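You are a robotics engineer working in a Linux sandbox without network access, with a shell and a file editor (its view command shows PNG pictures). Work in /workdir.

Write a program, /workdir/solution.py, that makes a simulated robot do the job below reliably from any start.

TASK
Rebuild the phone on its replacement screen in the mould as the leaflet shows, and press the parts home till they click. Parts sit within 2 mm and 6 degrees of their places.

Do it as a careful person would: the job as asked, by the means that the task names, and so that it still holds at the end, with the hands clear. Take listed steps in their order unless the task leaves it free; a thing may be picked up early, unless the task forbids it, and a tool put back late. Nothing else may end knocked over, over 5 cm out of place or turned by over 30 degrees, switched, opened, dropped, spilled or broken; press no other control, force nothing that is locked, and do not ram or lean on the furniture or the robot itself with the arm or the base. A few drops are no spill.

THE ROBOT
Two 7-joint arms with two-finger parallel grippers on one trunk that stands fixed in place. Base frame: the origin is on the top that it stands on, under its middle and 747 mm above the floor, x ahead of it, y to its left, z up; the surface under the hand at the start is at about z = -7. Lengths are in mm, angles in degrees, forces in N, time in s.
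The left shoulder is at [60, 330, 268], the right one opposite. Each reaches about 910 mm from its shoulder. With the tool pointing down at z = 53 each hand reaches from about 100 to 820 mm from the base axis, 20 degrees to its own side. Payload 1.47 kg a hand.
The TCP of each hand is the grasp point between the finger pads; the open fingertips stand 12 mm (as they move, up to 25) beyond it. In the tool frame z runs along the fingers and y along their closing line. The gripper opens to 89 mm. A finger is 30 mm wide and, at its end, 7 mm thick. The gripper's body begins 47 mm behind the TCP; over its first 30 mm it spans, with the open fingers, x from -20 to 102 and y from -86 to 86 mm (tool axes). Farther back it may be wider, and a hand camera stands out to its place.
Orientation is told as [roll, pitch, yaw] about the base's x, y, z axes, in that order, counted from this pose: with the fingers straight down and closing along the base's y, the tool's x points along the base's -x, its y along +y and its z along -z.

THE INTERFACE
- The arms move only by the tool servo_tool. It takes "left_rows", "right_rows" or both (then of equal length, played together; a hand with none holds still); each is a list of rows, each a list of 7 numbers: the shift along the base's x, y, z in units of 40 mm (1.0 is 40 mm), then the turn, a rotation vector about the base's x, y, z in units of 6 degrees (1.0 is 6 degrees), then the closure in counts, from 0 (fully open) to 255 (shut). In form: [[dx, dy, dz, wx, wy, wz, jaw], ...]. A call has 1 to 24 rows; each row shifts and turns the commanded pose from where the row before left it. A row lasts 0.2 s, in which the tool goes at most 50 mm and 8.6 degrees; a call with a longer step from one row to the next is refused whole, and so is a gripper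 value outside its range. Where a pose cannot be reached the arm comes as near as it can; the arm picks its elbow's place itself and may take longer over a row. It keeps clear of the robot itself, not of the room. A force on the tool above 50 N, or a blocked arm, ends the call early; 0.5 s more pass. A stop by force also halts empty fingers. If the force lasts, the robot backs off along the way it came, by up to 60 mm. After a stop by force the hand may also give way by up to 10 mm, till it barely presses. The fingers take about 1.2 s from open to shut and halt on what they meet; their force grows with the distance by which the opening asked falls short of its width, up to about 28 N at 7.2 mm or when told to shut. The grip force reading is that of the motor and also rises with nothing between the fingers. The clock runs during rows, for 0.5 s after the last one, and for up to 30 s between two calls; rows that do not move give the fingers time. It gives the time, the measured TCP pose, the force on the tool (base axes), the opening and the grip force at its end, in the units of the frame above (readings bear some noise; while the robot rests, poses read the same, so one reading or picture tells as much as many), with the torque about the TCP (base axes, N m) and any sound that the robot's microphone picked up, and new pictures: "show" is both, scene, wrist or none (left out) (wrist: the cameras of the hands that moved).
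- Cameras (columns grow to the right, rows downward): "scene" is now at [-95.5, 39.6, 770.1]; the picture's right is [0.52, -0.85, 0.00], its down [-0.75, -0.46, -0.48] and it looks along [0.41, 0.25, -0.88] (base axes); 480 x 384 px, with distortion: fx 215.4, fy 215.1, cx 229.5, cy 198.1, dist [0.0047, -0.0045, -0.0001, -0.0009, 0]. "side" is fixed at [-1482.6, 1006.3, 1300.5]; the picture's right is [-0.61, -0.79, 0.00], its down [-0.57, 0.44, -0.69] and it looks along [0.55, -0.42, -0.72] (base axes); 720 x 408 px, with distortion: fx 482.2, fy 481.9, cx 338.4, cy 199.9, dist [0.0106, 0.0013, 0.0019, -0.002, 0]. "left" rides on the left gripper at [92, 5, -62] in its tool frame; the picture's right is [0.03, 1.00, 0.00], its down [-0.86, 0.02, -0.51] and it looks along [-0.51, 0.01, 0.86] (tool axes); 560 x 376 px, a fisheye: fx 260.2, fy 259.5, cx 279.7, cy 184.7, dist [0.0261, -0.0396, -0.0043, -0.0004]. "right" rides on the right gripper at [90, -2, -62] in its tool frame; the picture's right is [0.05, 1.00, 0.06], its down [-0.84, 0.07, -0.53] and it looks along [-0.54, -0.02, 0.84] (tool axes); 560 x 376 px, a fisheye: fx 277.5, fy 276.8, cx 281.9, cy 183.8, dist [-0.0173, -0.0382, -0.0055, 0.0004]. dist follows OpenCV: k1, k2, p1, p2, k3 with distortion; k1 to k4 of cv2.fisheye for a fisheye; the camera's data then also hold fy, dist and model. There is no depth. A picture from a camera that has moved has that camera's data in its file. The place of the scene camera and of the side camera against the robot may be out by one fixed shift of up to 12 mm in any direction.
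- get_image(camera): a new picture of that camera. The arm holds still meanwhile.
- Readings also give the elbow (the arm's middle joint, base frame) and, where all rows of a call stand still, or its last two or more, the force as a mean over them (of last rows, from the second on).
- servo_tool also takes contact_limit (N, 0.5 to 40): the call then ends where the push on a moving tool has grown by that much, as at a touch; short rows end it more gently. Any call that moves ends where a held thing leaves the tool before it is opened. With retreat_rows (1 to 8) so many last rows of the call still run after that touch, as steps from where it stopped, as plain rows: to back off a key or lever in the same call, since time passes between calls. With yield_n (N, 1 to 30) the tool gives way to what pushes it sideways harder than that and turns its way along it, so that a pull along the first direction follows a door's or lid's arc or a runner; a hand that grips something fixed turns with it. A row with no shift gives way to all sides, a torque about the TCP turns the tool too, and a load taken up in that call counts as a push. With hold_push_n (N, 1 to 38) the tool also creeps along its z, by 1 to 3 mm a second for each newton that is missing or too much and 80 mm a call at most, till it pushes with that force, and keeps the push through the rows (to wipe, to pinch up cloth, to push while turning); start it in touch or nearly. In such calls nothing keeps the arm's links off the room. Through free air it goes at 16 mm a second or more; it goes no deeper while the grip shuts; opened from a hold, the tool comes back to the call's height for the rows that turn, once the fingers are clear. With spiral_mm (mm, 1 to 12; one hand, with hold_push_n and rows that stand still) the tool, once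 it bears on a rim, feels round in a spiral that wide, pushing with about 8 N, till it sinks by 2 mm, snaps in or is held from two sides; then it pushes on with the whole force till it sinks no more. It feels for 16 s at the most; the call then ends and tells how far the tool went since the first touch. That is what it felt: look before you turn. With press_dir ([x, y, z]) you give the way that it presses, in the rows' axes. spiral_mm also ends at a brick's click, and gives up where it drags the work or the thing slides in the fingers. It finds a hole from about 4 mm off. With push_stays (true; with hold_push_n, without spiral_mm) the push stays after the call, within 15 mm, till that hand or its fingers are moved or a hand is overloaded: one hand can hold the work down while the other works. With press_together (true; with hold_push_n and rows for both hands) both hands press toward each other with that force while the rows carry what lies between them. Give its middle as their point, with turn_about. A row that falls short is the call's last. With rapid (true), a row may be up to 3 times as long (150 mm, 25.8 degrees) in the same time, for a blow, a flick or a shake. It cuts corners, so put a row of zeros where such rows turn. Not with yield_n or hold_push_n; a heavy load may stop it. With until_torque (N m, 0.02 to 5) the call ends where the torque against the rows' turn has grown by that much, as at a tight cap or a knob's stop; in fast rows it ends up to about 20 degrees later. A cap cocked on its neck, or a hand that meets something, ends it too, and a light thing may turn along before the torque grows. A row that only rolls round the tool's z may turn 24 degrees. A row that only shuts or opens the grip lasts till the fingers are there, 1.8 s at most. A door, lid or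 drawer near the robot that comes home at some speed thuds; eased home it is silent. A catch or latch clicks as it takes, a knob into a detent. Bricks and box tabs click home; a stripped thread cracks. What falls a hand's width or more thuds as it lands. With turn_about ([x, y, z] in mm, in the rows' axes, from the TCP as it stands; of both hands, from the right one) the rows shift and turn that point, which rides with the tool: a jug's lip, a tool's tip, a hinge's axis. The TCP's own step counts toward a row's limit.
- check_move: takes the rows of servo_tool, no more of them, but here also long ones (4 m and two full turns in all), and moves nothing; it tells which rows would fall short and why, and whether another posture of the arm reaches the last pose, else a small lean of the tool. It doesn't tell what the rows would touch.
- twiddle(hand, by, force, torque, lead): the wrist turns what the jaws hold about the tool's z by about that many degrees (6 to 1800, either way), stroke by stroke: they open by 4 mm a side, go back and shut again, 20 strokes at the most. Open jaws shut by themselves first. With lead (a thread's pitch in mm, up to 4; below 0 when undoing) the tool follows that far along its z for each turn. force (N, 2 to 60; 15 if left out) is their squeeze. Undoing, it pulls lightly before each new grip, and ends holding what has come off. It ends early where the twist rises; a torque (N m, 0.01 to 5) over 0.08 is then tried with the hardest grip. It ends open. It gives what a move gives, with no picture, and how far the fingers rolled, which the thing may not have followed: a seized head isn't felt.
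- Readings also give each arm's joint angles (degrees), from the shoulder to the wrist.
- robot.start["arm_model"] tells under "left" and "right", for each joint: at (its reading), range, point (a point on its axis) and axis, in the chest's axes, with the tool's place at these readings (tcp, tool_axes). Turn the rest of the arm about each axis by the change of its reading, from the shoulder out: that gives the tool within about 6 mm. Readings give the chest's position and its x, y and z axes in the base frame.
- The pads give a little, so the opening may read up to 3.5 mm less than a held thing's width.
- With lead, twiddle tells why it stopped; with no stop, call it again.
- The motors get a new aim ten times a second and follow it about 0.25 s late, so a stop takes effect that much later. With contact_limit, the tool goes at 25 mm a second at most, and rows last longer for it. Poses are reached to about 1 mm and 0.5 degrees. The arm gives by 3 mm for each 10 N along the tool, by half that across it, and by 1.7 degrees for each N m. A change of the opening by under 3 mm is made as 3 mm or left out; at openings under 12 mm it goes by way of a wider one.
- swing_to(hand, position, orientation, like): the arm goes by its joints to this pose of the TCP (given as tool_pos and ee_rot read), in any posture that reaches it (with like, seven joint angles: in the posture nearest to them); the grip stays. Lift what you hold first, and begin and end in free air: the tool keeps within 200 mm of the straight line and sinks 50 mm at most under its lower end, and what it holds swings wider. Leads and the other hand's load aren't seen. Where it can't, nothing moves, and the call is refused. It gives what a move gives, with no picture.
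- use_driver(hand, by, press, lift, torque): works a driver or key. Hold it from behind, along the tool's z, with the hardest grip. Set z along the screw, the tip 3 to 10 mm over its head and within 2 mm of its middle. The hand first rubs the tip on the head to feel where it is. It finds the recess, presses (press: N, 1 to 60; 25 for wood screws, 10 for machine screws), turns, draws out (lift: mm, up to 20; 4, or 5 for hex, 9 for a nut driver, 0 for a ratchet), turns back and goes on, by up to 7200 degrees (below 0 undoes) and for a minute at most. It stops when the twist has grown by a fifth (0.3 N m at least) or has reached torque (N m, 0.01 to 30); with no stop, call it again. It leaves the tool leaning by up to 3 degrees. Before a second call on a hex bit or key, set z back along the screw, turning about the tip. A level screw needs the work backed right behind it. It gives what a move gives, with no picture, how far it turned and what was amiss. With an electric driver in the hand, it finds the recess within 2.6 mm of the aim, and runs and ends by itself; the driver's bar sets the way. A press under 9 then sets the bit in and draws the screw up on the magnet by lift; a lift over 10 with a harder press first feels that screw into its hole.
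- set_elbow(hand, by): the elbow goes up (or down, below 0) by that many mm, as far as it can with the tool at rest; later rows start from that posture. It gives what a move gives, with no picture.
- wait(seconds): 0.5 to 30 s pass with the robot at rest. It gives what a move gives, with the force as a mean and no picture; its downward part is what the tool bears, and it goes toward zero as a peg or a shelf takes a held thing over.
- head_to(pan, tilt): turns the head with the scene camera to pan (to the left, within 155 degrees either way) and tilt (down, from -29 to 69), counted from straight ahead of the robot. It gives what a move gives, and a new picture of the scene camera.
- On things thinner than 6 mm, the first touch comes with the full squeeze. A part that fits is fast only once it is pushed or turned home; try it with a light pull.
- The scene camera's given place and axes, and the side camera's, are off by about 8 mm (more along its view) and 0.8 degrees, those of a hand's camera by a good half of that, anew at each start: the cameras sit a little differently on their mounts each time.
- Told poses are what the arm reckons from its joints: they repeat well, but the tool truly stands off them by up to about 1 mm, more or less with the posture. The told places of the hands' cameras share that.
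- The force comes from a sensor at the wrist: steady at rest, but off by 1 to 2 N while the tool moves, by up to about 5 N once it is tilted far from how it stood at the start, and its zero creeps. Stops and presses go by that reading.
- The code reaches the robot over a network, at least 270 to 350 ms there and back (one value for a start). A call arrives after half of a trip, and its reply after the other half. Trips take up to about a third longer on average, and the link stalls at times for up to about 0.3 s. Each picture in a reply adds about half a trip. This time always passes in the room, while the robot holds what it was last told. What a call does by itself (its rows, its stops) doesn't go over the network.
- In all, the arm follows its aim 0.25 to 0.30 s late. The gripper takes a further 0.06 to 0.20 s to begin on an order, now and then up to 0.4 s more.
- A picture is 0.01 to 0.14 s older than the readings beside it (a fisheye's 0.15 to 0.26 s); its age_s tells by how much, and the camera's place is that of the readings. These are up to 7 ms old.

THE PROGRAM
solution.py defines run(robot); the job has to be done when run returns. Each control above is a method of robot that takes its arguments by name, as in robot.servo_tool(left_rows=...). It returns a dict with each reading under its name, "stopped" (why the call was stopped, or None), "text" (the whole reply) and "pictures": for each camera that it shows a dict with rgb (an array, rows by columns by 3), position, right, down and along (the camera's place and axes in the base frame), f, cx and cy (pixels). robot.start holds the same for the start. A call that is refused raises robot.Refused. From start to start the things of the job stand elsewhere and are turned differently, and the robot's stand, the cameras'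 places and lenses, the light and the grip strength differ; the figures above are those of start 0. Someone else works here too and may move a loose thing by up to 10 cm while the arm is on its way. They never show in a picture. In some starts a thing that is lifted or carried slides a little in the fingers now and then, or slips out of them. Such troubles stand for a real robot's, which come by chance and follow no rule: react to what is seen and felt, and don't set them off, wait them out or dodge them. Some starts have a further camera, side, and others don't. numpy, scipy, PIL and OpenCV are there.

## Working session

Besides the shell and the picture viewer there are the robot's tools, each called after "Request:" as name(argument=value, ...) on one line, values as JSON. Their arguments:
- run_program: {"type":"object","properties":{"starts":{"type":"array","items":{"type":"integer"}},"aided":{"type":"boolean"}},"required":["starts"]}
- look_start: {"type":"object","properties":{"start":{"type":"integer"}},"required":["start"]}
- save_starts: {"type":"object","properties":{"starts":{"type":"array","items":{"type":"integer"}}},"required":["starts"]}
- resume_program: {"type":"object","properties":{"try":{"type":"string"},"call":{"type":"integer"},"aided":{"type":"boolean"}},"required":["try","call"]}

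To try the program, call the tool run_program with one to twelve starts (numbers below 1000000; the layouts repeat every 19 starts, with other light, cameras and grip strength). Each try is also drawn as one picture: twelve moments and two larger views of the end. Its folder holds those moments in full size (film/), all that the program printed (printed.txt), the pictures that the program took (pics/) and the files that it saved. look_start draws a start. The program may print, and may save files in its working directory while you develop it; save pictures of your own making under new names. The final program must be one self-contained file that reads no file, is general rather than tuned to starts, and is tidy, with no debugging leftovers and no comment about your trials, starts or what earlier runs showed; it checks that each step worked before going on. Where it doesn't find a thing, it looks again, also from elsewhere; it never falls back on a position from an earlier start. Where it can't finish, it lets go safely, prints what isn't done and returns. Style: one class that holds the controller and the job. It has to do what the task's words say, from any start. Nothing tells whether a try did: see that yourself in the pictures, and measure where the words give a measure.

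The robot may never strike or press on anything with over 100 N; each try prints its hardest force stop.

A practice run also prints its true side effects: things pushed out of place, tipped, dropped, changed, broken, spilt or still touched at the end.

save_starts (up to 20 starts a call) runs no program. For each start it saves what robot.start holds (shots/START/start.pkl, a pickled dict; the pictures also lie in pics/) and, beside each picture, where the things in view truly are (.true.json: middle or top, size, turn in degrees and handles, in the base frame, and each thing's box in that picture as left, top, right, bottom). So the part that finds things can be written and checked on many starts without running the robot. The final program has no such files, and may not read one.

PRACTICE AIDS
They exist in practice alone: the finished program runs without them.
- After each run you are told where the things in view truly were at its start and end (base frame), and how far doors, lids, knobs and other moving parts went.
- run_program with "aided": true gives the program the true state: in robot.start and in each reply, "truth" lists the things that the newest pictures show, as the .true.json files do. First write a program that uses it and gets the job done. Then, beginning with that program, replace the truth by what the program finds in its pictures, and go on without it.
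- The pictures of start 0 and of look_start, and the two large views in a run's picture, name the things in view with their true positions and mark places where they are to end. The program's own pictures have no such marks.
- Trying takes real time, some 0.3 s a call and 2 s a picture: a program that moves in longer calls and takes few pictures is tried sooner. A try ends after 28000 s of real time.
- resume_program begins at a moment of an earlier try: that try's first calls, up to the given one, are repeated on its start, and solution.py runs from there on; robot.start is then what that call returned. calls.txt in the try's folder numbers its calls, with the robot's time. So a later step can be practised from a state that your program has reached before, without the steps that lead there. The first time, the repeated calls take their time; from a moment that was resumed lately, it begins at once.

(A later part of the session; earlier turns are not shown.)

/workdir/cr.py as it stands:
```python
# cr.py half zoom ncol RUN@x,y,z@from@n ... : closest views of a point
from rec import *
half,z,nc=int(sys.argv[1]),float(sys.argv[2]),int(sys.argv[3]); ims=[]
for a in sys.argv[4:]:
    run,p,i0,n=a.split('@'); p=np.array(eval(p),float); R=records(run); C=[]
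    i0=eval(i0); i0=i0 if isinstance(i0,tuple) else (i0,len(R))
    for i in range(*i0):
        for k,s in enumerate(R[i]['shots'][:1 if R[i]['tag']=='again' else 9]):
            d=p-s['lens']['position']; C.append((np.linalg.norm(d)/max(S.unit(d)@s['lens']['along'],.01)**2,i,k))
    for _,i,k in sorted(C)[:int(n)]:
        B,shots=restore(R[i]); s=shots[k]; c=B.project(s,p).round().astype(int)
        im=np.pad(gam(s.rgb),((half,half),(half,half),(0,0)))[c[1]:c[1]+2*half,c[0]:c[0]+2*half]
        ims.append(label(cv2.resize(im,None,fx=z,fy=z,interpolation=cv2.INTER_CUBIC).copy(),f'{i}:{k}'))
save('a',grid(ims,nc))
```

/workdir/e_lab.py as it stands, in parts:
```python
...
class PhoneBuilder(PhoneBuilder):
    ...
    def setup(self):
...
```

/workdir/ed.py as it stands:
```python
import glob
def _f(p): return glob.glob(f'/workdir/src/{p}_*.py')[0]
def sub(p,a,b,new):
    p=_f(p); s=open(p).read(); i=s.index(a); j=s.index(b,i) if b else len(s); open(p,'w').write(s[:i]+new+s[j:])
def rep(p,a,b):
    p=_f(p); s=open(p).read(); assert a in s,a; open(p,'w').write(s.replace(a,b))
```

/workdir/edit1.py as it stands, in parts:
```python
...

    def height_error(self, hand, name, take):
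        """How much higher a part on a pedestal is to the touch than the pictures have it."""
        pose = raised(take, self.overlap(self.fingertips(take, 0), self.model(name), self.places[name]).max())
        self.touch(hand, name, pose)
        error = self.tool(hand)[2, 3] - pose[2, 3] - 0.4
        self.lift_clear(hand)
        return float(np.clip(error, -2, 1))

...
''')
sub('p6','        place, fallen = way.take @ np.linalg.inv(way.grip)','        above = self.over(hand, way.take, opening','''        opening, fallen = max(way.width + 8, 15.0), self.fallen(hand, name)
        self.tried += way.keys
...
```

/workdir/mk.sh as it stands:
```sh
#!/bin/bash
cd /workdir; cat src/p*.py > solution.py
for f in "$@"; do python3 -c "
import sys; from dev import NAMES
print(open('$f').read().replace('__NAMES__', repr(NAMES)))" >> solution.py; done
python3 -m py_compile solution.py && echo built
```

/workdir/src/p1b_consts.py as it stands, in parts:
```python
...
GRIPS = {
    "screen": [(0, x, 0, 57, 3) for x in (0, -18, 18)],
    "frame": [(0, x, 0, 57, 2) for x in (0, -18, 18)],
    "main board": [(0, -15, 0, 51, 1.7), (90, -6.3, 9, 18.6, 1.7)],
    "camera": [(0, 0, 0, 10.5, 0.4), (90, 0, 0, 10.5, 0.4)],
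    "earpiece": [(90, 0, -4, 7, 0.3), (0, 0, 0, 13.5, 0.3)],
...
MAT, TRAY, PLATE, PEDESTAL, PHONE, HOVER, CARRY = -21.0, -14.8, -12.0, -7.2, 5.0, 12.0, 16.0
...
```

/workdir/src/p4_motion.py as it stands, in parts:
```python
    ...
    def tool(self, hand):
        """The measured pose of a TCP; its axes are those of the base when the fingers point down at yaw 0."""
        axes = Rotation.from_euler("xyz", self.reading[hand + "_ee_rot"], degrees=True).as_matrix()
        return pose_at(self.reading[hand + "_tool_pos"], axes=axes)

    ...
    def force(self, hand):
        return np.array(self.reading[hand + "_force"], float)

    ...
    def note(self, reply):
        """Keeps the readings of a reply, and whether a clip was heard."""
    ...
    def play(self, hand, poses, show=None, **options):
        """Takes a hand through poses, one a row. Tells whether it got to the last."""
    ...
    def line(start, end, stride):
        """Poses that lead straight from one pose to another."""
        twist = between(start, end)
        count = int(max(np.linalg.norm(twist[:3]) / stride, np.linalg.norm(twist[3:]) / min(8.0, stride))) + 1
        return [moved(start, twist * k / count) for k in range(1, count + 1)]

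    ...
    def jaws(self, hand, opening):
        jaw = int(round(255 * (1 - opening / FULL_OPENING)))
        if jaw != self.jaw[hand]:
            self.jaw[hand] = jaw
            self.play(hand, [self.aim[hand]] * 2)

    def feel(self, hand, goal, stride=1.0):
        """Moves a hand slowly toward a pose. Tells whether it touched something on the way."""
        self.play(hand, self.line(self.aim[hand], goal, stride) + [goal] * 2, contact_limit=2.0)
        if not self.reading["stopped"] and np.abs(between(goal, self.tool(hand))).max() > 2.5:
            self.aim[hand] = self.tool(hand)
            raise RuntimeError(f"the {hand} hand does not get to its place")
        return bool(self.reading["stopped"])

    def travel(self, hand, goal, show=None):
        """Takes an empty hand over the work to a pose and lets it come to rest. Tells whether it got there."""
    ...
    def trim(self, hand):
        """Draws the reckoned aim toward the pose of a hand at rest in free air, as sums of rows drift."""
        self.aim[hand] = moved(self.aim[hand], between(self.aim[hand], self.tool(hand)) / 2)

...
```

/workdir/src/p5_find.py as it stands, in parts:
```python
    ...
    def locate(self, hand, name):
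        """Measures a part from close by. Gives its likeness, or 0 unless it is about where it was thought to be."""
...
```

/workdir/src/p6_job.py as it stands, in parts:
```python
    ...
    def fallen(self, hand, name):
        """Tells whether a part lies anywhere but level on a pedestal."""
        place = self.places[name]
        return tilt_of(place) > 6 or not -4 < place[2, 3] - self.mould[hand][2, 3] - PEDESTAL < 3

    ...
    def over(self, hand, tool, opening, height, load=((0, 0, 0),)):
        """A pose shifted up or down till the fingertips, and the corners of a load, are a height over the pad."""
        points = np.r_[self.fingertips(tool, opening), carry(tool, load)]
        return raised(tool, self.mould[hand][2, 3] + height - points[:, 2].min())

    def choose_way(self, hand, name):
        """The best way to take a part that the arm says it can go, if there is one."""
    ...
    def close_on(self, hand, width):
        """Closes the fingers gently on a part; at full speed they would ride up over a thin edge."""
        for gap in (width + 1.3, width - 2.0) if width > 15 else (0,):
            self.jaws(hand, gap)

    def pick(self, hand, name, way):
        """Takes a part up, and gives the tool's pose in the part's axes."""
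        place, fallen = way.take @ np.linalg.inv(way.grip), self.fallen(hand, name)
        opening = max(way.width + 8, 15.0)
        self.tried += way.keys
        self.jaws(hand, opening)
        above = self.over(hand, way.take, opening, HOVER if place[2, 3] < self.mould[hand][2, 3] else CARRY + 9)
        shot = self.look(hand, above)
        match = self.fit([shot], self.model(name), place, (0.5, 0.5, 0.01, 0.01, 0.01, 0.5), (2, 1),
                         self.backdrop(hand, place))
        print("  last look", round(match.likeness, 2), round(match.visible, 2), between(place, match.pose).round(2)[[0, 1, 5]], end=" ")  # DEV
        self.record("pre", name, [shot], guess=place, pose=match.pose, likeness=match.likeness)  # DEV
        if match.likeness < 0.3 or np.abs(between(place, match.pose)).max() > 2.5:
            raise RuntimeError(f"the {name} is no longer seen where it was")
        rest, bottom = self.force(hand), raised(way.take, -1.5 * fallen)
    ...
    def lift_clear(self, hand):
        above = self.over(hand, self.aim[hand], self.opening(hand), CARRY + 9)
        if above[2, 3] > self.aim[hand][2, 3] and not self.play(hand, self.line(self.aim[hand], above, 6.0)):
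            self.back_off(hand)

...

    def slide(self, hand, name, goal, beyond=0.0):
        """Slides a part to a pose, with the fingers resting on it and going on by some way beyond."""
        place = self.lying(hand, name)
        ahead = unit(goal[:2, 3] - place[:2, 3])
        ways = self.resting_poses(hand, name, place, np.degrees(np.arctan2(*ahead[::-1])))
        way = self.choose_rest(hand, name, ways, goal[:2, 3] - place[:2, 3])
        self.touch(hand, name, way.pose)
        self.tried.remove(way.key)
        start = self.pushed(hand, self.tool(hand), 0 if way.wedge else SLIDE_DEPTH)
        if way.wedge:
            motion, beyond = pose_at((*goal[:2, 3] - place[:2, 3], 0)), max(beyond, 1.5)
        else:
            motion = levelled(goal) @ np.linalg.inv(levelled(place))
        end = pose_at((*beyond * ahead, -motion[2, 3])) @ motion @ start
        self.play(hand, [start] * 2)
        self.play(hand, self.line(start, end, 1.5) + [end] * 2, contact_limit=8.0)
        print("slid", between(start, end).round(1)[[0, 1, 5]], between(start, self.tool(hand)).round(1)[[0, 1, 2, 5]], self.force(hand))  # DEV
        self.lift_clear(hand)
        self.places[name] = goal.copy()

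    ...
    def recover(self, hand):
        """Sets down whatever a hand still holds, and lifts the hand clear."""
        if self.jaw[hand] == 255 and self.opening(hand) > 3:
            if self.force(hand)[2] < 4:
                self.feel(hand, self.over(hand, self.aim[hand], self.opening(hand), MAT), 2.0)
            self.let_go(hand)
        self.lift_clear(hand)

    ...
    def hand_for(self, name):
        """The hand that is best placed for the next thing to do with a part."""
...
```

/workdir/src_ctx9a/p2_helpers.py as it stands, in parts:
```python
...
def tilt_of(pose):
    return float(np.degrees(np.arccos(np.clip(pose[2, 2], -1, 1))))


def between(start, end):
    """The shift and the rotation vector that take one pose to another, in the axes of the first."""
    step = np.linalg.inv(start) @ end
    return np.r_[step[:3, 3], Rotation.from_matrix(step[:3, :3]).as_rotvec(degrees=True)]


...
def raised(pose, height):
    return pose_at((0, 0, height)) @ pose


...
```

```bash
cd /workdir && python3 - <<'E'
from ed import *
sub('p6','    def height_error','    def slide','')
sub('p6','        opening, fallen = max(way.width + 8','        above = self.over(hand, way.take, opening','''        place, fallen = way.take @ np.linalg.inv(way.grip), self.fallen(hand, name)
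        opening = max(way.width + 8, 15.0)
        self.tried += way.keys
        self.jaws(hand, opening)
''')
E
cat > e_depth.py <<'E'


class PhoneBuilder(PhoneBuilder):
    def build(self):
        self.setup()
        for name in ("earpiece", "motor", "camera", "socket board", "loudspeaker"):
            try:
                self.tried, self.close_shots = [], []
                h = self.hand_for(name)
                if not self.locate(h, name): continue
                way = self.choose_way(h, name)
                d0 = GRIPS[name][way.note[0]][4]
                opening = max(way.width + 8, 15.0)
                self.jaws(h, opening)
                self.travel(h, self.over(h, way.take, opening, HOVER))
                for extra in (0.4, 0.8, 0.0, 1.2, 0.4, -0.4, 0.8, 0.0, -0.8, 1.2, -0.4, 1.6, -0.8):
                    take = raised(way.take, extra)
                    self.play(h, self.line(self.aim[h], raised(take, 5), 3.0) + [raised(take, 5)] * 2)
                    self.trim(h)
                    touched = self.feel(h, take)
                    before, f0 = self.tool(h), self.force(h)
                    self.close_on(h, way.width)
                    after, f1, o1 = self.tool(h), self.force(h), self.opening(h)
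                    aim = self.aim[h].copy()
                    self.play(h, [raised(after, 2), raised(after, 4), raised(after, 4)])
                    f2 = self.force(h)
                    self.jaws(h, 0)
                    o2 = self.opening(h)
                    print("CYCLE", repr((name, way.note[0], round(tilt_of(take)), round(d0 - extra, 1), round(d0 - (before[2, 3] - way.take[2, 3]), 2), bool(touched), *between(before, after)[1:3].round(2).tolist(), round(float(f1[2] - f0[2]), 1), round(float(f2[2] - f0[2]), 1), round(o1 - way.width, 1), round(o2 - way.width, 1))))
                    self.feel(h, raised(after, 0.3))
                    self.jaws(h, opening)
                    if o2 < way.width - 2.5:
                        break
                self.lift_clear(h)
            except Exception as e:
                print("EXC", repr(e)); self.recover(self.working)
        print("END", self.reading["clock"])
E
./mk.sh e_lab.py e_depth.py
```

```text
built
```

Request:
run_program(starts=[84,67,113,114,117,120,129,2], aided=true)

```text
start 84: the program ran to its end; ended at 585 s after 173 calls; force stops 0; side effects: none; picture: runs/047_start84/film.png
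truly, at the start (base frame, mm): replacement screen middle [223.0, 601.0, 16.0], turned -1.0 degrees; small earpiece middle [144.0, 4.0, 16.0], turned 74.0 degrees; coin motor middle [144.0, -55.0, 16.0], turned 76.0 degrees; middle frame middle [220.0, 517.0, 17.0], turned -23.0 degrees; green main board middle [236.0, 28.0, 15.0], turned -103.0 degrees; square camera middle [239.0, -63.0, 17.0], turned -77.0 degrees; blue socket board middle [143.0, 126.0, 15.0], turned -74.0 degrees; black loudspeaker middle [144.0, 62.0, 16.0], turned 81.0 degrees; flat battery middle [241.0, 113.0, 16.0], turned 114.0 degrees; steel shield middle [239.0, -16.0, 15.0], turned 100.0 degrees; blue rear cover middle [231.0, 686.0, 14.0], turned 179.0 degrees; leaflet middle [464.0, 172.0, 142.0], turned -100.0 degrees; component rest middle [190.0, 37.0, 7.0], turned -89.0 degrees; shell rest middle [227.0, 603.0, 7.0], turned -93.0 degrees
truly, at the end (base frame, mm): replacement screen middle [223.0, 601.0, 16.0], turned -1.0 degrees; small earpiece middle [147.0, 92.0, 7.0], turned -148.0 degrees; coin motor middle [142.0, -67.0, 7.0], turned -65.0 degrees; middle frame middle [220.0, 517.0, 17.0], turned -23.0 degrees; green main board middle [236.0, 28.0, 15.0], turned -103.0 degrees; square camera middle [239.0, -63.0, 17.0], turned -76.0 degrees; blue socket board middle [167.0, 127.0, 12.0], turned -79.0 degrees; black loudspeaker middle [136.0, 61.0, 16.0], turned 81.0 degrees; flat battery middle [241.0, 113.0, 16.0], turned 114.0 degrees; steel shield middle [240.0, -16.0, 15.0], turned 100.0 degrees; blue rear cover middle [231.0, 686.0, 14.0], turned 179.0 degrees; component rest middle [191.0, 37.0, 7.0], turned -89.0 degrees; leaflet middle [464.0, 172.0, 142.0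], turned -100.0 degrees
END 585.3

start 67: the program ran to its end; ended at 1032 s after 459 calls; force stops 0; side effects: none; picture: runs/047_start67/film.png
truly, at the start (base frame, mm): replacement screen middle [220.0, 240.0, 14.0], turned -22.0 degrees; small earpiece middle [192.0, -340.0, 15.0], turned -108.0 degrees; coin motor middle [255.0, -438.0, 15.0], turned 72.0 degrees; middle frame middle [211.0, 145.0, 15.0], turned -11.0 degrees; green main board middle [289.0, -331.0, 14.0], turned 94.0 degrees; square camera middle [173.0, -400.0, 16.0], turned -102.0 degrees; blue socket board middle [214.0, -276.0, 14.0], turned -104.0 degrees; black loudspeaker middle [232.0, -215.0, 14.0], turned 63.0 degrees; flat battery middle [314.0, -249.0, 15.0], turned 62.0 degrees; steel shield middle [270.0, -391.0, 14.0], turned 71.0 degrees; blue rear cover middle [226.0, 329.0, 12.0], turned 176.0 degrees; leaflet middle [506.0, -44.0, 139.0], turned -90.0 degrees; component rest middle [246.0, -321.0, 5.0], turned -108.0 degrees; battery carton middle [587.0, 363.0, 93.0], turned -82.0 degrees
truly, at the end (base frame, mm): replacement screen middle [220.0, 240.0, 14.0], turned -22.0 degrees; small earpiece middle [192.0, -341.0, 15.0], turned -108.0 degrees; coin motor middle [259.0, -437.0, 15.0], turned 69.0 degrees; middle frame middle [211.0, 145.0, 15.0], turned -11.0 degrees; green main board middle [289.0, -332.0, 14.0], turned 94.0 degrees; square camera middle [171.0, -400.0, 16.0], turned -106.0 degrees; blue socket board middle [215.0, -274.0, 14.0], turned -103.0 degrees; black loudspeaker middle [231.0, -215.0, 14.0], turned 63.0 degrees; flat battery middle [314.0, -250.0, 15.0], turned 63.0 degrees; steel shield middle [269.0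, -391.0, 14.0], turned 71.0 degrees; blue rear cover middle [226.0, 329.0, 12.0], turned 176.0 degrees; component rest middle [245.0, -321.0, 5.0], turned -108.0 degrees; leaflet middle [506.0, -44.0, 139.0], turned -90.0 degrees
END 1032.1

start 113: the program ran to its end; ended at 1009 s after 470 calls; force stops 1, the hardest at 59 N; side effects: none; picture: runs/047_start113/film.png
truly, at the start (base frame, mm): replacement screen middle [210.0, -246.0, 16.0], turned -161.0 degrees; small earpiece middle [268.0, 327.0, 16.0], turned 99.0 degrees; coin motor middle [259.0, 387.0, 16.0], turned 89.0 degrees; middle frame middle [200.0, -142.0, 16.0], turned 0.0 degrees; green main board middle [179.0, 289.0, 16.0], turned 100.0 degrees; square camera middle [163.0, 386.0, 17.0], turned 102.0 degrees; blue socket board middle [278.0, 258.0, 16.0], turned -99.0 degrees; black loudspeaker middle [288.0, 194.0, 16.0], turned -73.0 degrees; flat battery middle [193.0, 198.0, 17.0], turned 96.0 degrees; steel shield middle [172.0, 329.0, 16.0], turned -72.0 degrees; blue rear cover middle [230.0, -348.0, 13.0], turned 4.0 degrees; leaflet middle [538.0, -45.0, 123.0], turned -94.0 degrees; battery carton middle [578.0, 453.0, 95.0], turned -53.0 degrees; battery carton middle [573.0, 461.0, 56.0], turned -59.0 degrees; component rest middle [228.0, 285.0, 7.0], turned 99.0 degrees; battery carton middle [578.0, 453.0, 18.0], turned -52.0 degrees
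truly, at the end (base frame, mm): replacement screen middle [210.0, -246.0, 16.0], turned -161.0 degrees; small earpiece middle [269.0, 320.0, 7.0], turned 104.0 degrees; coin motor middle [260.0, 388.0, 16.0], turned 86.0 degrees; middle frame middle [200.0, -142.0, 16.0], turned 0.0 degrees; green main board middle [178.0, 289.0, 16.0], turned 100.0 degrees; square camera middle [167.0, 386.0, 17.0], turned 104.0 degrees; blue socket board middle [277.0, 259.0, 16.0], turned -99.0 degrees; black loudspeaker middle [288.0, 194.0, 16.0], turned -73.0 degrees; flat battery middle [193.0, 198.0, 17.0], turned 96.0 degrees; steel shield middle [172.0, 329.0, 16.0], turned -72.0 degrees; blue rear cover middle [230.0, -348.0, 13.0], turned 4.0 degrees; component rest middle [227.0, 285.0, 7.0], turned 99.0 degrees; leaflet middle [538.0, -45.0, 123.0], turned -94.0 degrees; battery carton middle [578.0, 453.0, 95.0], turned -53.0 degrees; battery carton middle [573.0, 461.0, 56.0], turned -59.0 degrees; battery carton middle [578.0, 453.0, 18.0], turned -52.0 degrees
END 1008.6

start 114: the program ran to its end; ended at 849 s after 353 calls; force stops 0; side effects: none; picture: runs/047_start114/film.png
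truly, at the start (base frame, mm): replacement screen middle [263.0, 535.0, 10.0], turned 166.0 degrees; small earpiece middle [193.0, -14.0, 10.0], turned 91.0 degrees; coin motor middle [295.0, -57.0, 10.0], turned 88.0 degrees; middle frame middle [247.0, 445.0, 10.0], turned 145.0 degrees; green main board middle [267.0, 38.0, 10.0], turned -52.0 degrees; square camera middle [214.0, -66.0, 11.0], turned -93.0 degrees; blue socket board middle [174.0, 45.0, 10.0], turned 126.0 degrees; black loudspeaker middle [159.0, 108.0, 10.0], turned 101.0 degrees; flat battery middle [241.0, 114.0, 11.0], turned -73.0 degrees; steel shield middle [283.0, -13.0, 9.0], turned -84.0 degrees; blue rear cover middle [280.0, 618.0, 7.0], turned -17.0 degrees; leaflet middle [536.0, 251.0, 117.0], turned -73.0 degrees; component rest middle [225.0, 30.0, 1.0], turned -73.0 degrees; shell rest middle [262.0, 531.0, 1.0], turned -102.0 degrees
truly, at the end (base frame, mm): replacement screen middle [263.0, 535.0, 10.0], turned 166.0 degrees; small earpiece middle [196.0, -11.0, 2.0], turned 132.0 degrees; coin motor middle [309.0, -52.0, 1.0], turned 128.0 degrees; middle frame middle [247.0, 445.0, 10.0], turned 145.0 degrees; green main board middle [267.0, 37.0, 10.0], turned -52.0 degrees; square camera middle [229.0, -62.0, 2.0], turned -3.0 degrees; blue socket board middle [157.0, 26.0, 5.0], turned 127.0 degrees; black loudspeaker middle [139.0, 100.0, 7.0], turned 109.0 degrees; flat battery middle [241.0, 113.0, 11.0], turned -73.0 degrees; steel shield middle [285.0, -16.0, 9.0], turned -91.0 degrees; blue rear cover middle [280.0, 618.0, 7.0], turned -17.0 degrees; component rest middle [226.0, 28.0, 1.0], turned -73.0 degrees; leaflet middle [536.0, 251.0, 117.0],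 turned -73.0 degrees; shell rest middle [262.0, 531.0, 1.0], turned -102.0 degrees
END 848.6

start 117: the program ran to its end; ended at 1113 s after 523 calls; force stops 0; side effects: none; picture: runs/047_start117/film.png
truly, at the start (base frame, mm): replacement screen middle [144.0, -64.0, 12.0], turned 135.0 degrees; small earpiece middle [428.0, 350.0, 13.0], turned -137.0 degrees; coin motor middle [439.0, 237.0, 13.0], turned 48.0 degrees; middle frame middle [81.0, -135.0, 13.0], turned 140.0 degrees; green main board middle [503.0, 304.0, 13.0], turned -148.0 degrees; square camera middle [388.0, 313.0, 14.0], turned 47.0 degrees; blue socket board middle [517.0, 433.0, 13.0], turned 41.0 degrees; black loudspeaker middle [471.0, 389.0, 13.0], turned 65.0 degrees; flat battery middle [571.0, 358.0, 14.0], turned 21.0 degrees; steel shield middle [470.0, 269.0, 13.0], turned -161.0 degrees; blue rear cover middle [213.0, 10.0, 10.0], turned 140.0 degrees; leaflet middle [582.0, 71.0, 122.0], turned -137.0 degrees; component rest middle [483.0, 340.0, 4.0], turned -137.0 degrees; shell rest middle [147.0, -60.0, 4.0], turned -133.0 degrees
truly, at the end (base frame, mm): replacement screen middle [144.0, -64.0, 12.0], turned 135.0 degrees; small earpiece middle [429.0, 349.0, 13.0], turned -137.0 degrees; coin motor middle [439.0, 236.0, 13.0], turned 55.0 degrees; middle frame middle [81.0, -135.0, 13.0], turned 140.0 degrees; green main board middle [504.0, 304.0, 13.0], turned -147.0 degrees; square camera middle [388.0, 311.0, 14.0], turned 48.0 degrees; blue socket board middle [518.0, 433.0, 13.0], turned 41.0 degrees; black loudspeaker middle [472.0, 387.0, 13.0], turned 66.0 degrees; flat battery middle [572.0, 358.0, 14.0], turned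 22.0 degrees; steel shield middle [472.0, 268.0, 13.0], turned -161.0 degrees; blue rear cover middle [213.0, 10.0, 10.0], turned 140.0 degrees; component rest middle [484.0, 340.0, 4.0], turned -137.0 degrees; leaflet middle [582.0, 71.0, 122.0], turned -137.0 degrees; battery carton middle [808.0, 289.0, 91.0], turned -180.0 degrees; battery carton middle [808.0, 289.0, 16.0], turned -179.0 degrees; battery carton middle [817.0, 289.0, 53.0], turned 174.0 degrees
END 1112.8

start 120: the program ran to its end; ended at 941 s after 442 calls; force stops 0; side effects: none; picture: runs/047_start120/film.png
truly, at the start (base frame, mm): replacement screen middle [251.0, -127.0, 13.0], turned -159.0 degrees; coin motor middle [282.0, 452.0, 15.0], turned 105.0 degrees; middle frame middle [235.0, -38.0, 14.0], turned 19.0 degrees; green main board middle [293.0, 555.0, 14.0], turned -87.0 degrees; square camera middle [194.0, 476.0, 16.0], turned -90.0 degrees; blue socket board middle [206.0, 670.0, 14.0], turned 69.0 degrees; black loudspeaker middle [204.0, 608.0, 15.0], turned -92.0 degrees; flat battery middle [300.0, 651.0, 15.0], turned 75.0 degrees; steel shield middle [288.0, 509.0, 14.0], turned 90.0 degrees; blue rear cover middle [226.0, 55.0, 11.0], turned 13.0 degrees; leaflet middle [583.0, 167.0, 124.0], turned -101.0 degrees; shell rest middle [239.0, -37.0, 5.0], turned -85.0 degrees; component rest middle [246.0, 569.0, 6.0], turned -95.0 degrees
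truly, at the end (base frame, mm): replacement screen middle [251.0, -127.0, 13.0], turned -159.0 degrees; small earpiece middle [200.0, 537.0, 15.0], turned -98.0 degrees; coin motor middle [282.0, 449.0, 15.0], turned 110.0 degrees; middle frame middle [235.0, -38.0, 14.0], turned 19.0 degrees; green main board middle [291.0, 555.0, 14.0], turned -87.0 degrees; square camera middle [206.0, 477.0, 7.0], turned -85.0 degrees; blue socket board middle [205.0, 671.0, 14.0], turned 69.0 degrees; black loudspeaker middle [202.0, 609.0, 15.0], turned -92.0 degrees; flat battery middle [299.0, 650.0, 15.0], turned 75.0 degrees; steel shield middle [286.0, 509.0, 14.0], turned 90.0 degrees; blue rear cover middle [226.0, 55.0, 11.0], turned 13.0 degrees; component rest middle [244.0, 569.0, 6.0], turned -95.0 degrees
END 940.4

start 129: the program ran to its end; ended at 1110 s after 517 calls; force stops 0; side effects: none; picture: runs/047_start129/film.png
truly, at the start (base frame, mm): replacement screen middle [290.0, 285.0, 14.0], turned 16.0 degrees; small earpiece middle [244.0, -319.0, 13.0], turned -108.0 degrees; coin motor middle [219.0, -379.0, 13.0], turned -127.0 degrees; middle frame middle [286.0, 202.0, 14.0], turned 21.0 degrees; green main board middle [331.0, -328.0, 12.0], turned -131.0 degrees; square camera middle [293.0, -426.0, 14.0], turned 64.0 degrees; blue socket board middle [269.0, -256.0, 12.0], turned 51.0 degrees; black loudspeaker middle [297.0, -186.0, 13.0], turned -119.0 degrees; flat battery middle [372.0, -234.0, 13.0], turned 68.0 degrees; steel shield middle [312.0, -369.0, 12.0], turned -109.0 degrees; blue rear cover middle [293.0, 380.0, 12.0], turned -1.0 degrees; leaflet middle [595.0, 0.0, 132.0], turned -82.0 degrees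; component rest middle [297.0, -301.0, 4.0], turned -113.0 degrees; shell rest middle [290.0, 289.0, 5.0], turned -90.0 degrees; battery carton middle [633.0, 399.0, 92.0], turned -136.0 degrees
truly, at the end (base frame, mm): replacement screen middle [290.0, 285.0, 14.0], turned 16.0 degrees; small earpiece middle [246.0, -321.0, 13.0], turned -107.0 degrees; coin motor middle [221.0, -380.0, 13.0], turned -130.0 degrees; middle frame middle [286.0, 202.0, 14.0], turned 21.0 degrees; green main board middle [331.0, -327.0, 12.0], turned -131.0 degrees; blue socket board middle [269.0, -255.0, 12.0], turned 51.0 degrees; black loudspeaker middle [306.0, -187.0, 13.0], turned -115.0 degrees; flat battery middle [372.0, -234.0, 13.0], turned 68.0 degrees; steel shield middle [312.0, -369.0, 12.0], turned -108.0 degrees; blue rear cover middle [293.0, 380.0, 12.0], turned -1.0 degrees; component rest middle [298.0, -301.0, 4.0], turned -112.0 degrees; leaflet middle [595.0, 0.0, 132.0], turned -82.0 degrees
END 1109.3

start 2: the program ran to its end; ended at 846 s after 388 calls; force stops 0; side effects: none; picture: runs/047_start2/film.png
truly, at the start (base frame, mm): replacement screen middle [301.0, -339.0, 12.0], turned -173.0 degrees; small earpiece middle [330.0, 107.0, 13.0], turned 45.0 degrees; coin motor middle [325.0, 224.0, 13.0], turned 41.0 degrees; middle frame middle [308.0, -434.0, 12.0], turned -173.0 degrees; green main board middle [247.0, 149.0, 12.0], turned 36.0 degrees; square camera middle [380.0, 153.0, 14.0], turned -117.0 degrees; blue socket board middle [280.0, 60.0, 12.0], turned 19.0 degrees; black loudspeaker middle [229.0, 6.0, 13.0], turned 71.0 degrees; flat battery middle [170.0, 77.0, 14.0], turned 47.0 degrees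; steel shield middle [284.0, 188.0, 12.0], turned 33.0 degrees; blue rear cover middle [317.0, -525.0, 9.0], turned -176.0 degrees; battery carton middle [583.0, 223.0, 90.0], turned -98.0 degrees; battery carton middle [584.0, 232.0, 52.0], turned -104.0 degrees; shell rest middle [307.0, -429.0, 3.0], turned 95.0 degrees; battery carton middle [583.0, 223.0, 15.0], turned -97.0 degrees; leaflet middle [599.0, -155.0, 123.0], turned -90.0 degrees
truly, at the end (base frame, mm): replacement screen middle [301.0, -339.0, 12.0], turned -173.0 degrees; small earpiece middle [331.0, 106.0, 13.0], turned 43.0 degrees; coin motor middle [327.0, 221.0, 7.0], turned 41.0 degrees; middle frame middle [308.0, -434.0, 12.0], turned -173.0 degrees; green main board middle [247.0, 150.0, 12.0], turned 36.0 degrees; square camera middle [389.0, 144.0, 5.0], turned -140.0 degrees; blue socket board middle [270.0, 87.0, 8.0], turned 19.0 degrees; black loudspeaker middle [230.0, 9.0, 13.0], turned 71.0 degrees; flat battery middle [170.0, 77.0, 14.0], turned 47.0 degrees; steel shield middle [284.0, 188.0, 12.0], turned 33.0 degrees; blue rear cover middle [317.0, -525.0, 9.0], turned -176.0 degrees; component rest middle [271.0, 113.0, 4.0], turned 45.0 degrees; leaflet middle [599.0, -155.0, 123.0], turned -90.0 degrees; battery carton middle [583.0, 223.0, 90.0], turned -98.0 degrees; battery carton middle [583.0, 223.0, 15.0], turned -97.0 degrees; battery carton middle [584.0, 232.0, 52.0], turned -104.0 degrees
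END 845.5
```

```bash
cd /workdir; cat > u54.py <<'E'
import re,glob,sys,collections,numpy as np
D=collections.defaultdict(list)
for f in sorted(glob.glob(f'runs/{sys.argv[1]}*/log.txt')):
    for l in open(f):
        if 'CYCLE' in l:
            c=eval(l.split('CYCLE')[1]); D[c[0]].append((int(f.split('start')[1].split('/')[0]),)+c[1:])
for n,v in D.items():
    a=np.array(v,float); print(n)
    for lo in np.arange(-2,3,0.5):
        m=(a[:,4]>=lo)&(a[:,4]<lo+.5)
        if m.any(): print(f"  depth {lo:4.1f}..: n={m.sum():2d} miss {(a[m,11]<-2.5).sum()} wide {(a[m,10]>1.2).sum()} ride {a[m,7].mean():.2f} max {a[m,7].max():.1f} F {a[m,8].mean():.1f} max {a[m,8].max():.1f} heavy {(a[m,9]<-1.5).sum()}")
    for r in a[a[:,11]<-2.5]: print('     miss',r.tolist())
a=np.array(sum(D.values(),[]),float); m=a[:,5]==0; print((a[m,4]-a[m,3]).mean(),(a[m,4]-a[m,3]).std())
E
python3 u54.py 047; grep -B2 -A2 "passed its limit" runs/047_start113/log.txt | cut -c1-200
```

```text
earpiece
  depth -2.0..: n= 4 miss 1 wide 0 ride 0.03 max 0.1 F 0.0 max 0.3 heavy 0
  depth -1.5..: n=11 miss 1 wide 0 ride 0.15 max 1.5 F 0.4 max 3.9 heavy 0
  depth -1.0..: n=10 miss 1 wide 0 ride 0.05 max 0.3 F 0.1 max 1.0 heavy 0
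  depth -0.5..: n=15 miss 0 wide 0 ride -0.02 max 0.1 F 0.0 max 0.3 heavy 0
  depth  0.0..: n=15 miss 1 wide 0 ride 0.02 max 0.3 F 0.1 max 0.9 heavy 0
  depth  0.5..: n=11 miss 0 wide 0 ride 0.18 max 1.2 F 0.3 max 2.6 heavy 0
  depth  1.0..: n= 4 miss 0 wide 0 ride 0.13 max 0.4 F 0.1 max 0.4 heavy 0
     miss [113.0, 0.0, 0.0, -0.9, -1.59, 0.0, 0.03, 0.0, 0.3, 0.2, -7.0, -7.0]
     miss [114.0, 1.0, 3.0, 0.3, 0.27, 0.0, 0.0, 0.3, 0.9, -0.1, -13.4, -13.4]
     miss [120.0, 1.0, 3.0, -0.9, -1.48, 0.0, 0.36, 1.52, 3.9, 0.2, -13.8, -13.8]
     miss [84.0, 0.0, 3.0, -0.1, -0.52, 0.0, 0.0, 0.0, -0.1, -0.2, -6.7, -6.7]
motor
  depth -2.0..: n= 7 miss 1 wide 0 ride 0.19 max 0.8 F 0.6 max 2.9 heavy 0
  depth -1.5..: n= 8 miss 0 wide 0 ride 0.08 max 0.3 F 0.3 max 1.0 heavy 0
  depth -1.0..: n=14 miss 2 wide 0 ride 0.22 max 1.3 F 0.6 max 3.7 heavy 0
  depth -0.5..: n=13 miss 0 wide 0 ride 0.30 max 1.0 F 1.0 max 3.2 heavy 0
  depth  0.0..: n=14 miss 0 wide 0 ride 0.61 max 1.5 F 1.7 max 3.7 heavy 0
  depth  0.5..: n= 7 miss 0 wide 0 ride 0.63 max 1.7 F 1.9 max 4.9 heavy 0
  depth  1.0..: n= 5 miss 0 wide 0 ride 0.28 max 1.9 F 0.9 max 5.1 heavy 3
  depth  1.5..: n= 2 miss 0 wide 0 ride 0.10 max 0.2 F 0.3 max 0.5 heavy 2
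     miss [2.0, 0.0, 0.0, -0.5, -0.86, 0.0, -0.3, 0.1, 0.4, 0.4, -9.6, -9.6]
     miss [67.0, 0.0, 0.0, -0.5, -1.57, 0.0, -0.29, 0.8, 2.9, -0.2, -9.5, -9.5]
     miss [84.0, 0.0, 0.0, -0.5, -0.86, 0.0, 0.02, 1.3, 3.7, 0.2, -9.4, -9.4]
camera
  depth -2.0..: n= 3 miss 0 wide 0 ride 0.01 max 0.0 F 0.1 max 0.1 heavy 0
  depth -1.5..: n= 7 miss 1 wide 0 ride 0.37 max 2.2 F 0.8 max 6.0 heavy 0
  depth -1.0..: n= 9 miss 1 wide 0 ride 0.01 max 0.1 F 0.1 max 0.5 heavy 0
  depth -0.5..: n=10 miss 0 wide 0 ride 0.00 max 0.5 F 0.4 max 1.8 heavy 0
  depth  0.0..: n=17 miss 1 wide 0 ride 0.37 max 1.3 F 0.9 max 3.1 heavy 0
  depth  0.5..: n= 7 miss 0 wide 0 ride 0.07 max 0.4 F 0.5 max 2.3 heavy 0
  depth  1.0..: n= 8 miss 0 wide 0 ride 0.06 max 0.3 F 0.3 max 2.5 heavy 0
     miss [120.0, 0.0, 4.0, 0.4, 0.41, 0.0, 1.11, 1.2, 1.8, -0.3, -5.8, -6.1]
     miss [2.0, 0.0, 0.0, -0.4, -0.69, 0.0, 0.09, -0.2, -0.4, -0.5, -10.4, -10.4]
     miss [84.0, 0.0, 0.0, -0.8, -1.38, 0.0, 0.53, 2.2, 6.0, -0.4, -10.1, -10.1]
socket board
  depth -0.5..: n= 3 miss 1 wide 0 ride -0.17 max 0.4 F 0.3 max 0.9 heavy 0
  depth  0.0..: n=12 miss 1 wide 0 ride 0.27 max 0.5 F 1.0 max 3.1 heavy 0
  depth  0.5..: n=16 miss 0 wide 0 ride 0.06 max 0.3 F 0.5 max 1.7 heavy 0
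  depth  1.0..: n=18 miss 1 wide 0 ride 0.10 max 1.1 F 0.4 max 3.5 heavy 0
  depth  1.5..: n=24 miss 0 wide 0 ride 0.03 max 0.1 F 0.3 max 0.5 heavy 0
  depth  2.0..: n=12 miss 0 wide 0 ride 0.02 max 0.1 F 0.3 max 0.7 heavy 0
  depth  2.5..: n= 3 miss 0 wide 0 ride 0.07 max 0.1 F 0.4 max 0.5 heavy 0
     miss [114.0, 0.0, 0.0, 0.5, -0.0, 0.0, 0.12, 0.3, 0.9, -0.2, -0.5, -33.0]
     miss [2.0, 0.0, 0.0, 0.1, -0.34, 0.0, 0.07, 0.4, 0.9, 0.3, -1.6, -34.5]
     miss [84.0, 0.0, 0.0, 1.3, 1.33, 0.0, 0.59, 1.09, 3.5, -0.2, -0.8, -33.6]
loudspeaker
  depth -2.0..: n= 1 miss 0 wide 0 ride 0.00 max -0.0 F -0.1 max -0.1 heavy 0
  depth -1.5..: n=10 miss 3 wide 0 ride 0.16 max 2.1 F 0.8 max 5.1 heavy 0
  depth -1.0..: n=12 miss 0 wide 0 ride -0.07 max 0.2 F 0.1 max 0.5 heavy 0
  depth -0.5..: n=14 miss 0 wide 0 ride 0.04 max 0.1 F 0.4 max 2.9 heavy 0
  depth  0.0..: n=23 miss 0 wide 0 ride 0.22 max 0.9 F 0.5 max 2.2 heavy 0
  depth  0.5..: n=13 miss 0 wide 0 ride 0.09 max 0.8 F 0.7 max 3.7 heavy 0
  depth  1.0..: n=18 miss 0 wide 0 ride 0.16 max 1.3 F 0.5 max 3.3 heavy 0
  depth  1.5..: n= 1 miss 0 wide 0 ride 0.50 max 0.5 F 1.9 max 1.9 heavy 0
  depth  2.0..: n= 1 miss 0 wide 0 ride 0.20 max 0.2 F 0.0 max 0.0 heavy 1
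     miss [114.0, 0.0, 0.0, -0.9, -1.46, 0.0, 0.07, -0.1, 1.6, 0.0, -0.9, -32.5]
     miss [129.0, 0.0, 0.0, -0.9, -1.19, 0.0, 0.4, -0.4, 0.1, -0.1, -1.6, -32.4]
     miss [84.0, 0.0, 0.0, -0.5, -1.08, 0.0, -0.62, 2.11, 5.1, 2.0, -7.3, -31.7]
-0.15806788511749348 0.37490806613728145
CYCLE ('motor', 0, 0, -0.9, -1.51, False, 0.05, -0.0, 0.0, 0.1, -0.1, -0.1)
CYCLE ('motor', 0, 0, -0.1, -0.51, False, 0.1, -0.0, -0.2, 0.2, -0.1, -0.1)
     | 355.6 stopped in row 3 (left hand): the force on the tool passed its limit at 59 N (the readings are from after the stop); the commanded pose is now the measured one
CYCLE ('motor', 0, 0, 0.7, 0.99, False, -0.09, 0.1, 0.2, 0.0, -0.1, -0.1)
CYCLE ('motor', 0, 0, -0.5, -0.51, False, 0.0, -0.0, 0.1, -0.1, -0.1, -0.1)
```

```bash
cd /workdir && python3 fin.py 047 | tr ' ' '\n' | grep -E "start|,t[0-9]" | tr '\n' ' '; cat fin.py; ls runs/047_start84 runs/047_start84/film | head -30; python3 cr.py 22 7 4 046_start113@161,376,11@24@8
```

```text
047_start113 047_start114 !came(297,-75,-18,32,t180) !earp(246,-93,-18,-12,t90) !sock(307,-138,-19,-21,t20) !moto(383,40,-18,0,t180) !shie(265,-5,-12,130,t2) 047_start117 047_start120 !came(-254,-120,-19,-14,t180) 047_start129 047_start2 !came(-336,102,-18,33,t180) !sock(-184,-7,-18,-168,t17) !moto(-319,77,-19,0,t90) 047_start67 047_start84 !sock(202,-31,-19,-56,t18) !moto(397,-26,-19,0,t180) # last true pose of each part against its seat (frame truth as origin)
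from dev import *
for pat in sys.argv[1:]:
  for d in sorted(glob.glob(f'/workdir/runs/{pat}*')):
    R=pickle.load(open(d+'/records.pkl','rb')); T={}
    for r in R:
        for t in r['truth'] or []: T[t['name']]=t
    M=R[-1]['mould']; k=R[-1]['scale']; f=T.get('middle frame'); o=[]
    if not f: continue
    for n,tn in NAMES.items():
        if tn in T:
            t=T[tn]; p=S.carry(np.linalg.inv(M),t['centre'])-np.array(S.SEATS[n])*k; y=S.wrap(t['yaw']-f['yaw'],S.SYMMETRY.get(n,360))
            o.append('%s%s(%.0f,%.0f,%.0f,%.0f%s)'%('!' if np.hypot(*p[:2])>2.5 or abs(y)>5 or t['tilt']>3 else '',n[:4],p[0],p[1],t['foot_top_z'][0]-M[2,3]-S.SEATS[n][2]*k,y,',t%d'%t['tilt'] if t['tilt'] else ''))
    print(d.split('/')[-1],' '.join(o).replace('-0','0'))
runs/047_start84:
calls.txt
film
film.png
log.txt
pics
printed.txt
records.pkl
solution.py

runs/047_start84/film:
00_0s.png
01_23s.png
02_51s.png
03_71s.png
04_95s.png
05_121s.png
06_208s.png
07_285s.png
08_337s.png
09_413s.png
10_515s.png
11_585s.png
```

View /workdir/v/a.png

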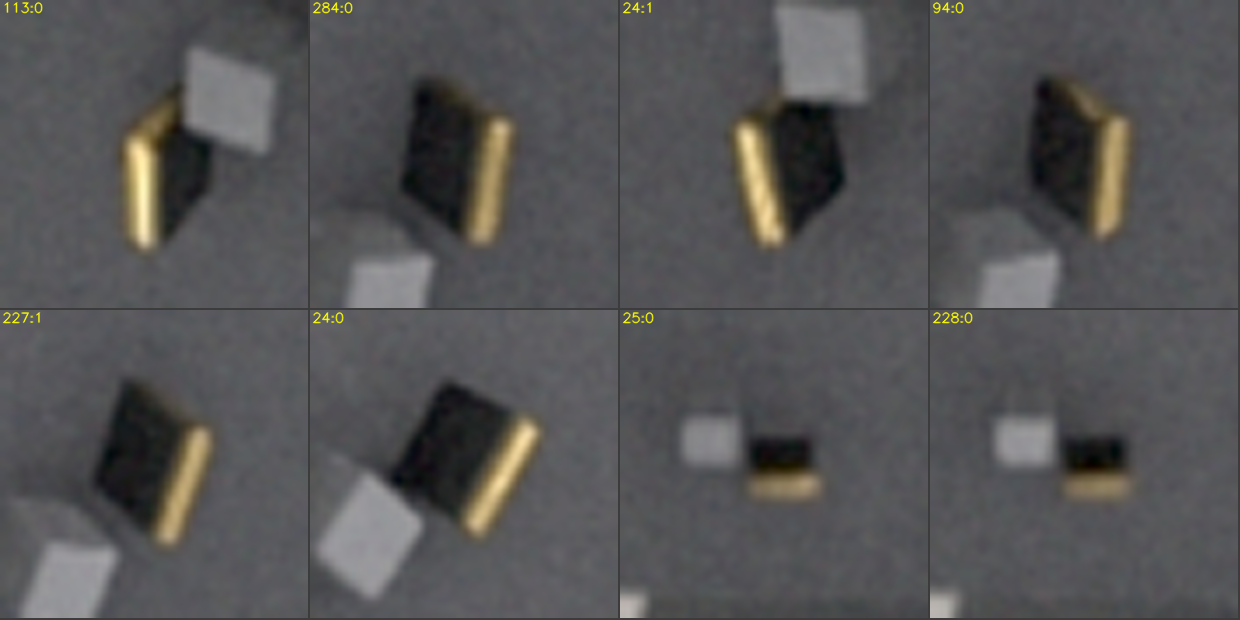

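```bash
cd /workdir
cat > sim2d.py <<'E'
# planar model of a part tipping off an edge: many cases at once, penalty contacts
import numpy as np
def sim(a,t,h,drop,delta,mu=0.8,tilt=0,ledge=1e3,step2=9,top=1e3,T=0.35,dt=4e-5,tau=0.002):
    a,t,h,drop,delta,mu,tilt=[np.array(v,float).ravel() for v in np.broadcast_arrays(a,t,h,drop,delta,mu,tilt)]
    g=9810.; I=(4*a*a+t*t)/12; x=delta.copy(); z=drop+t/2; th=np.radians(tilt); vx=0*x; vz=0*x; w=0*x; k=1/tau**2; c=2/tau
    def apply(rx,rz,nx,nz,d):
        ux=vx-w*rz; uz=vz+w*rx; vn=ux*nx+uz*nz; vt=-ux*nz+uz*nx
        mn=1/(1+(rx*nz-rz*nx)**2/I); mt=1/(1+(rx*nx+rz*nz)**2/I)
        fn=np.maximum(mn*(k*d-c*vn),0)*(d>0); ft=np.clip(-mt*4*c*vt,-mu*fn,mu*fn)
        fx=fn*nx-ft*nz; fz=fn*nz+ft*nx
        return np.array([fx,fz,(rx*fz-rz*fx)/I])
    for _ in range(int(T/dt)):
        co,si=np.cos(th),np.sin(th); F=np.zeros((3,len(x))); F[1]-=g
        for sx in (-1,1):
            for sz in (-1,1):
                rx=sx*a*co-sz*t/2*si; rz=sx*a*si+sz*t/2*co; px=x+rx; pz=z+rz
                for ex,ez in ((0,0),(ledge,-h),(1e4,-h-step2)):
                    dx=ex-px; dz=ez-pz; up=(dz<dx)*1.
                    F+=apply(rx,rz,1-up,up,np.minimum(dx,dz))
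        for ex,ez in ((0,0),(ledge,-h)):
            rx=ex-x; rz=ez-z; lx=rx*co+rz*si; lz=-rx*si+rz*co; dx=a-abs(lx); dz=t/2-abs(lz); f=dz<dx
            mx=-np.sign(lx)*~f; mz=-np.sign(lz)*f
            F+=apply(rx,rz,mx*co-mz*si,mx*si+mz*co,np.minimum(dx,dz))
        vx=vx+F[0]*dt; vz=vz+F[1]*dt; w=w+F[2]*dt; x=x+vx*dt; z=z+vz*dt; th=th+w*dt
    return -np.degrees(th),x
if __name__=='__main__':
    rng=np.random.default_rng(0); N=24
    for name,a,t in (('earpiece',3.5,3),('motor',4.3,3),('camera',4.8,5),('strip',8.7,2.2)):
        for h,ledge in ((9,1e3),(19.2,13.4)):
            drops=np.array([1,3,6,12,24]); ds=np.array([.25,.4,.55,.7])
            D,E,_=np.meshgrid(drops,ds,np.arange(N),indexing='ij')
            ang,x=sim(a,t,h,D+rng.normal(0,.3,D.shape),E*a+rng.normal(0,.5,D.shape),rng.uniform(.4,1,D.shape),rng.normal(0,2,D.shape),ledge,dt=8e-5)
            ang=(ang%360).reshape(D.shape); print(name,h)
            for i,d in enumerate(drops): print('  drop',d,[f"{(abs(ang[i,j]-180)<45).mean():.2f}/{(abs(ang[i,j]%180-90)<45).mean():.2f}" for j in range(4)])
E
time python3 sim2d.py
```

```text
earpiece 9
  drop 1 ['0.88/0.08', '0.58/0.42', '0.29/0.71', '0.54/0.46']
  drop 3 ['1.00/0.00', '0.92/0.08', '0.79/0.21', '0.58/0.38']
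  drop 6 ['1.00/0.00', '1.00/0.00', '1.00/0.00', '0.75/0.17']
  drop 12 ['1.00/0.00', '1.00/0.00', '1.00/0.00', '0.92/0.00']
  drop 24 ['1.00/0.00', '1.00/0.00', '1.00/0.00', '0.96/0.00']
earpiece 19.2
  drop 1 ['1.00/0.00', '1.00/0.00', '1.00/0.00', '1.00/0.00']
  drop 3 ['0.96/0.00', '1.00/0.00', '1.00/0.00', '0.96/0.00']
  drop 6 ['1.00/0.00', '0.71/0.29', '0.88/0.12', '0.88/0.12']
  drop 12 ['0.46/0.04', '0.50/0.12', '0.29/0.08', '0.42/0.08']
  drop 24 ['0.92/0.00', '0.83/0.00', '0.54/0.04', '0.38/0.00']
motor 9
  drop 1 ['0.62/0.33', '0.67/0.33', '0.88/0.12', '0.79/0.17']
  drop 3 ['0.88/0.12', '0.75/0.25', '0.83/0.17', '0.92/0.08']
  drop 6 ['1.00/0.00', '1.00/0.00', '1.00/0.00', '1.00/0.00']
  drop 12 ['1.00/0.00', '1.00/0.00', '1.00/0.00', '1.00/0.00']
  drop 24 ['1.00/0.00', '1.00/0.00', '1.00/0.00', '1.00/0.00']
motor 19.2
  drop 1 ['1.00/0.00', '1.00/0.00', '1.00/0.00', '1.00/0.00']
  drop 3 ['1.00/0.00', '1.00/0.00', '1.00/0.00', '0.96/0.00']
  drop 6 ['1.00/0.00', '1.00/0.00', '1.00/0.00', '1.00/0.00']
  drop 12 ['0.83/0.12', '0.96/0.04', '1.00/0.00', '0.96/0.00']
  drop 24 ['0.67/0.00', '0.88/0.00', '1.00/0.00', '1.00/0.00']
camera 9
  drop 1 ['0.17/0.83', '0.58/0.42', '0.92/0.08', '0.29/0.71']
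  drop 3 ['0.21/0.79', '0.75/0.25', '0.96/0.04', '1.00/0.00']
  drop 6 ['0.12/0.88', '0.33/0.67', '0.67/0.33', '0.88/0.12']
  drop 12 ['0.83/0.17', '0.96/0.04', '0.96/0.04', '0.83/0.17']
  drop 24 ['1.00/0.00', '1.00/0.00', '1.00/0.00', '1.00/0.00']
camera 19.2
  drop 1 ['0.96/0.04', '0.92/0.08', '0.88/0.12', '0.92/0.04']
  drop 3 ['0.79/0.08', '0.29/0.33', '0.12/0.29', '0.04/0.29']
  drop 6 ['0.92/0.04', '1.00/0.00', '0.92/0.00', '0.58/0.00']
  drop 12 ['0.96/0.04', '1.00/0.00', '1.00/0.00', '1.00/0.00']
  drop 24 ['0.79/0.04', '0.62/0.12', '0.42/0.00', '0.62/0.04']
strip 9
  drop 1 ['0.00/1.00', '0.00/0.50', '0.00/0.00', '0.00/0.00']
  drop 3 ['0.00/1.00', '0.00/0.21', '0.00/0.00', '0.00/0.00']
  drop 6 ['0.00/0.96', '0.00/0.00', '0.00/0.00', '0.00/0.00']
  drop 12 ['0.00/1.00', '0.00/0.38', '0.00/0.00', '0.00/0.00']
  drop 24 ['0.42/0.58', '0.00/0.46', '0.00/0.00', '0.00/0.00']
strip 19.2
  drop 1 ['0.92/0.08', '0.33/0.29', '0.38/0.54', '0.04/0.96']
  drop 3 ['0.79/0.21', '0.33/0.29', '0.46/0.50', '0.21/0.79']
  drop 6 ['0.33/0.25', '0.00/0.25', '0.25/0.58', '0.75/0.25']
  drop 12 ['0.00/0.04', '0.00/0.00', '0.08/0.33', '0.71/0.21']
  drop 24 ['0.00/0.04', '0.00/0.04', '0.17/0.04', '0.83/0.04']
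real	0m20.074s
user	0m20.143s
sys	0m0.016s
```

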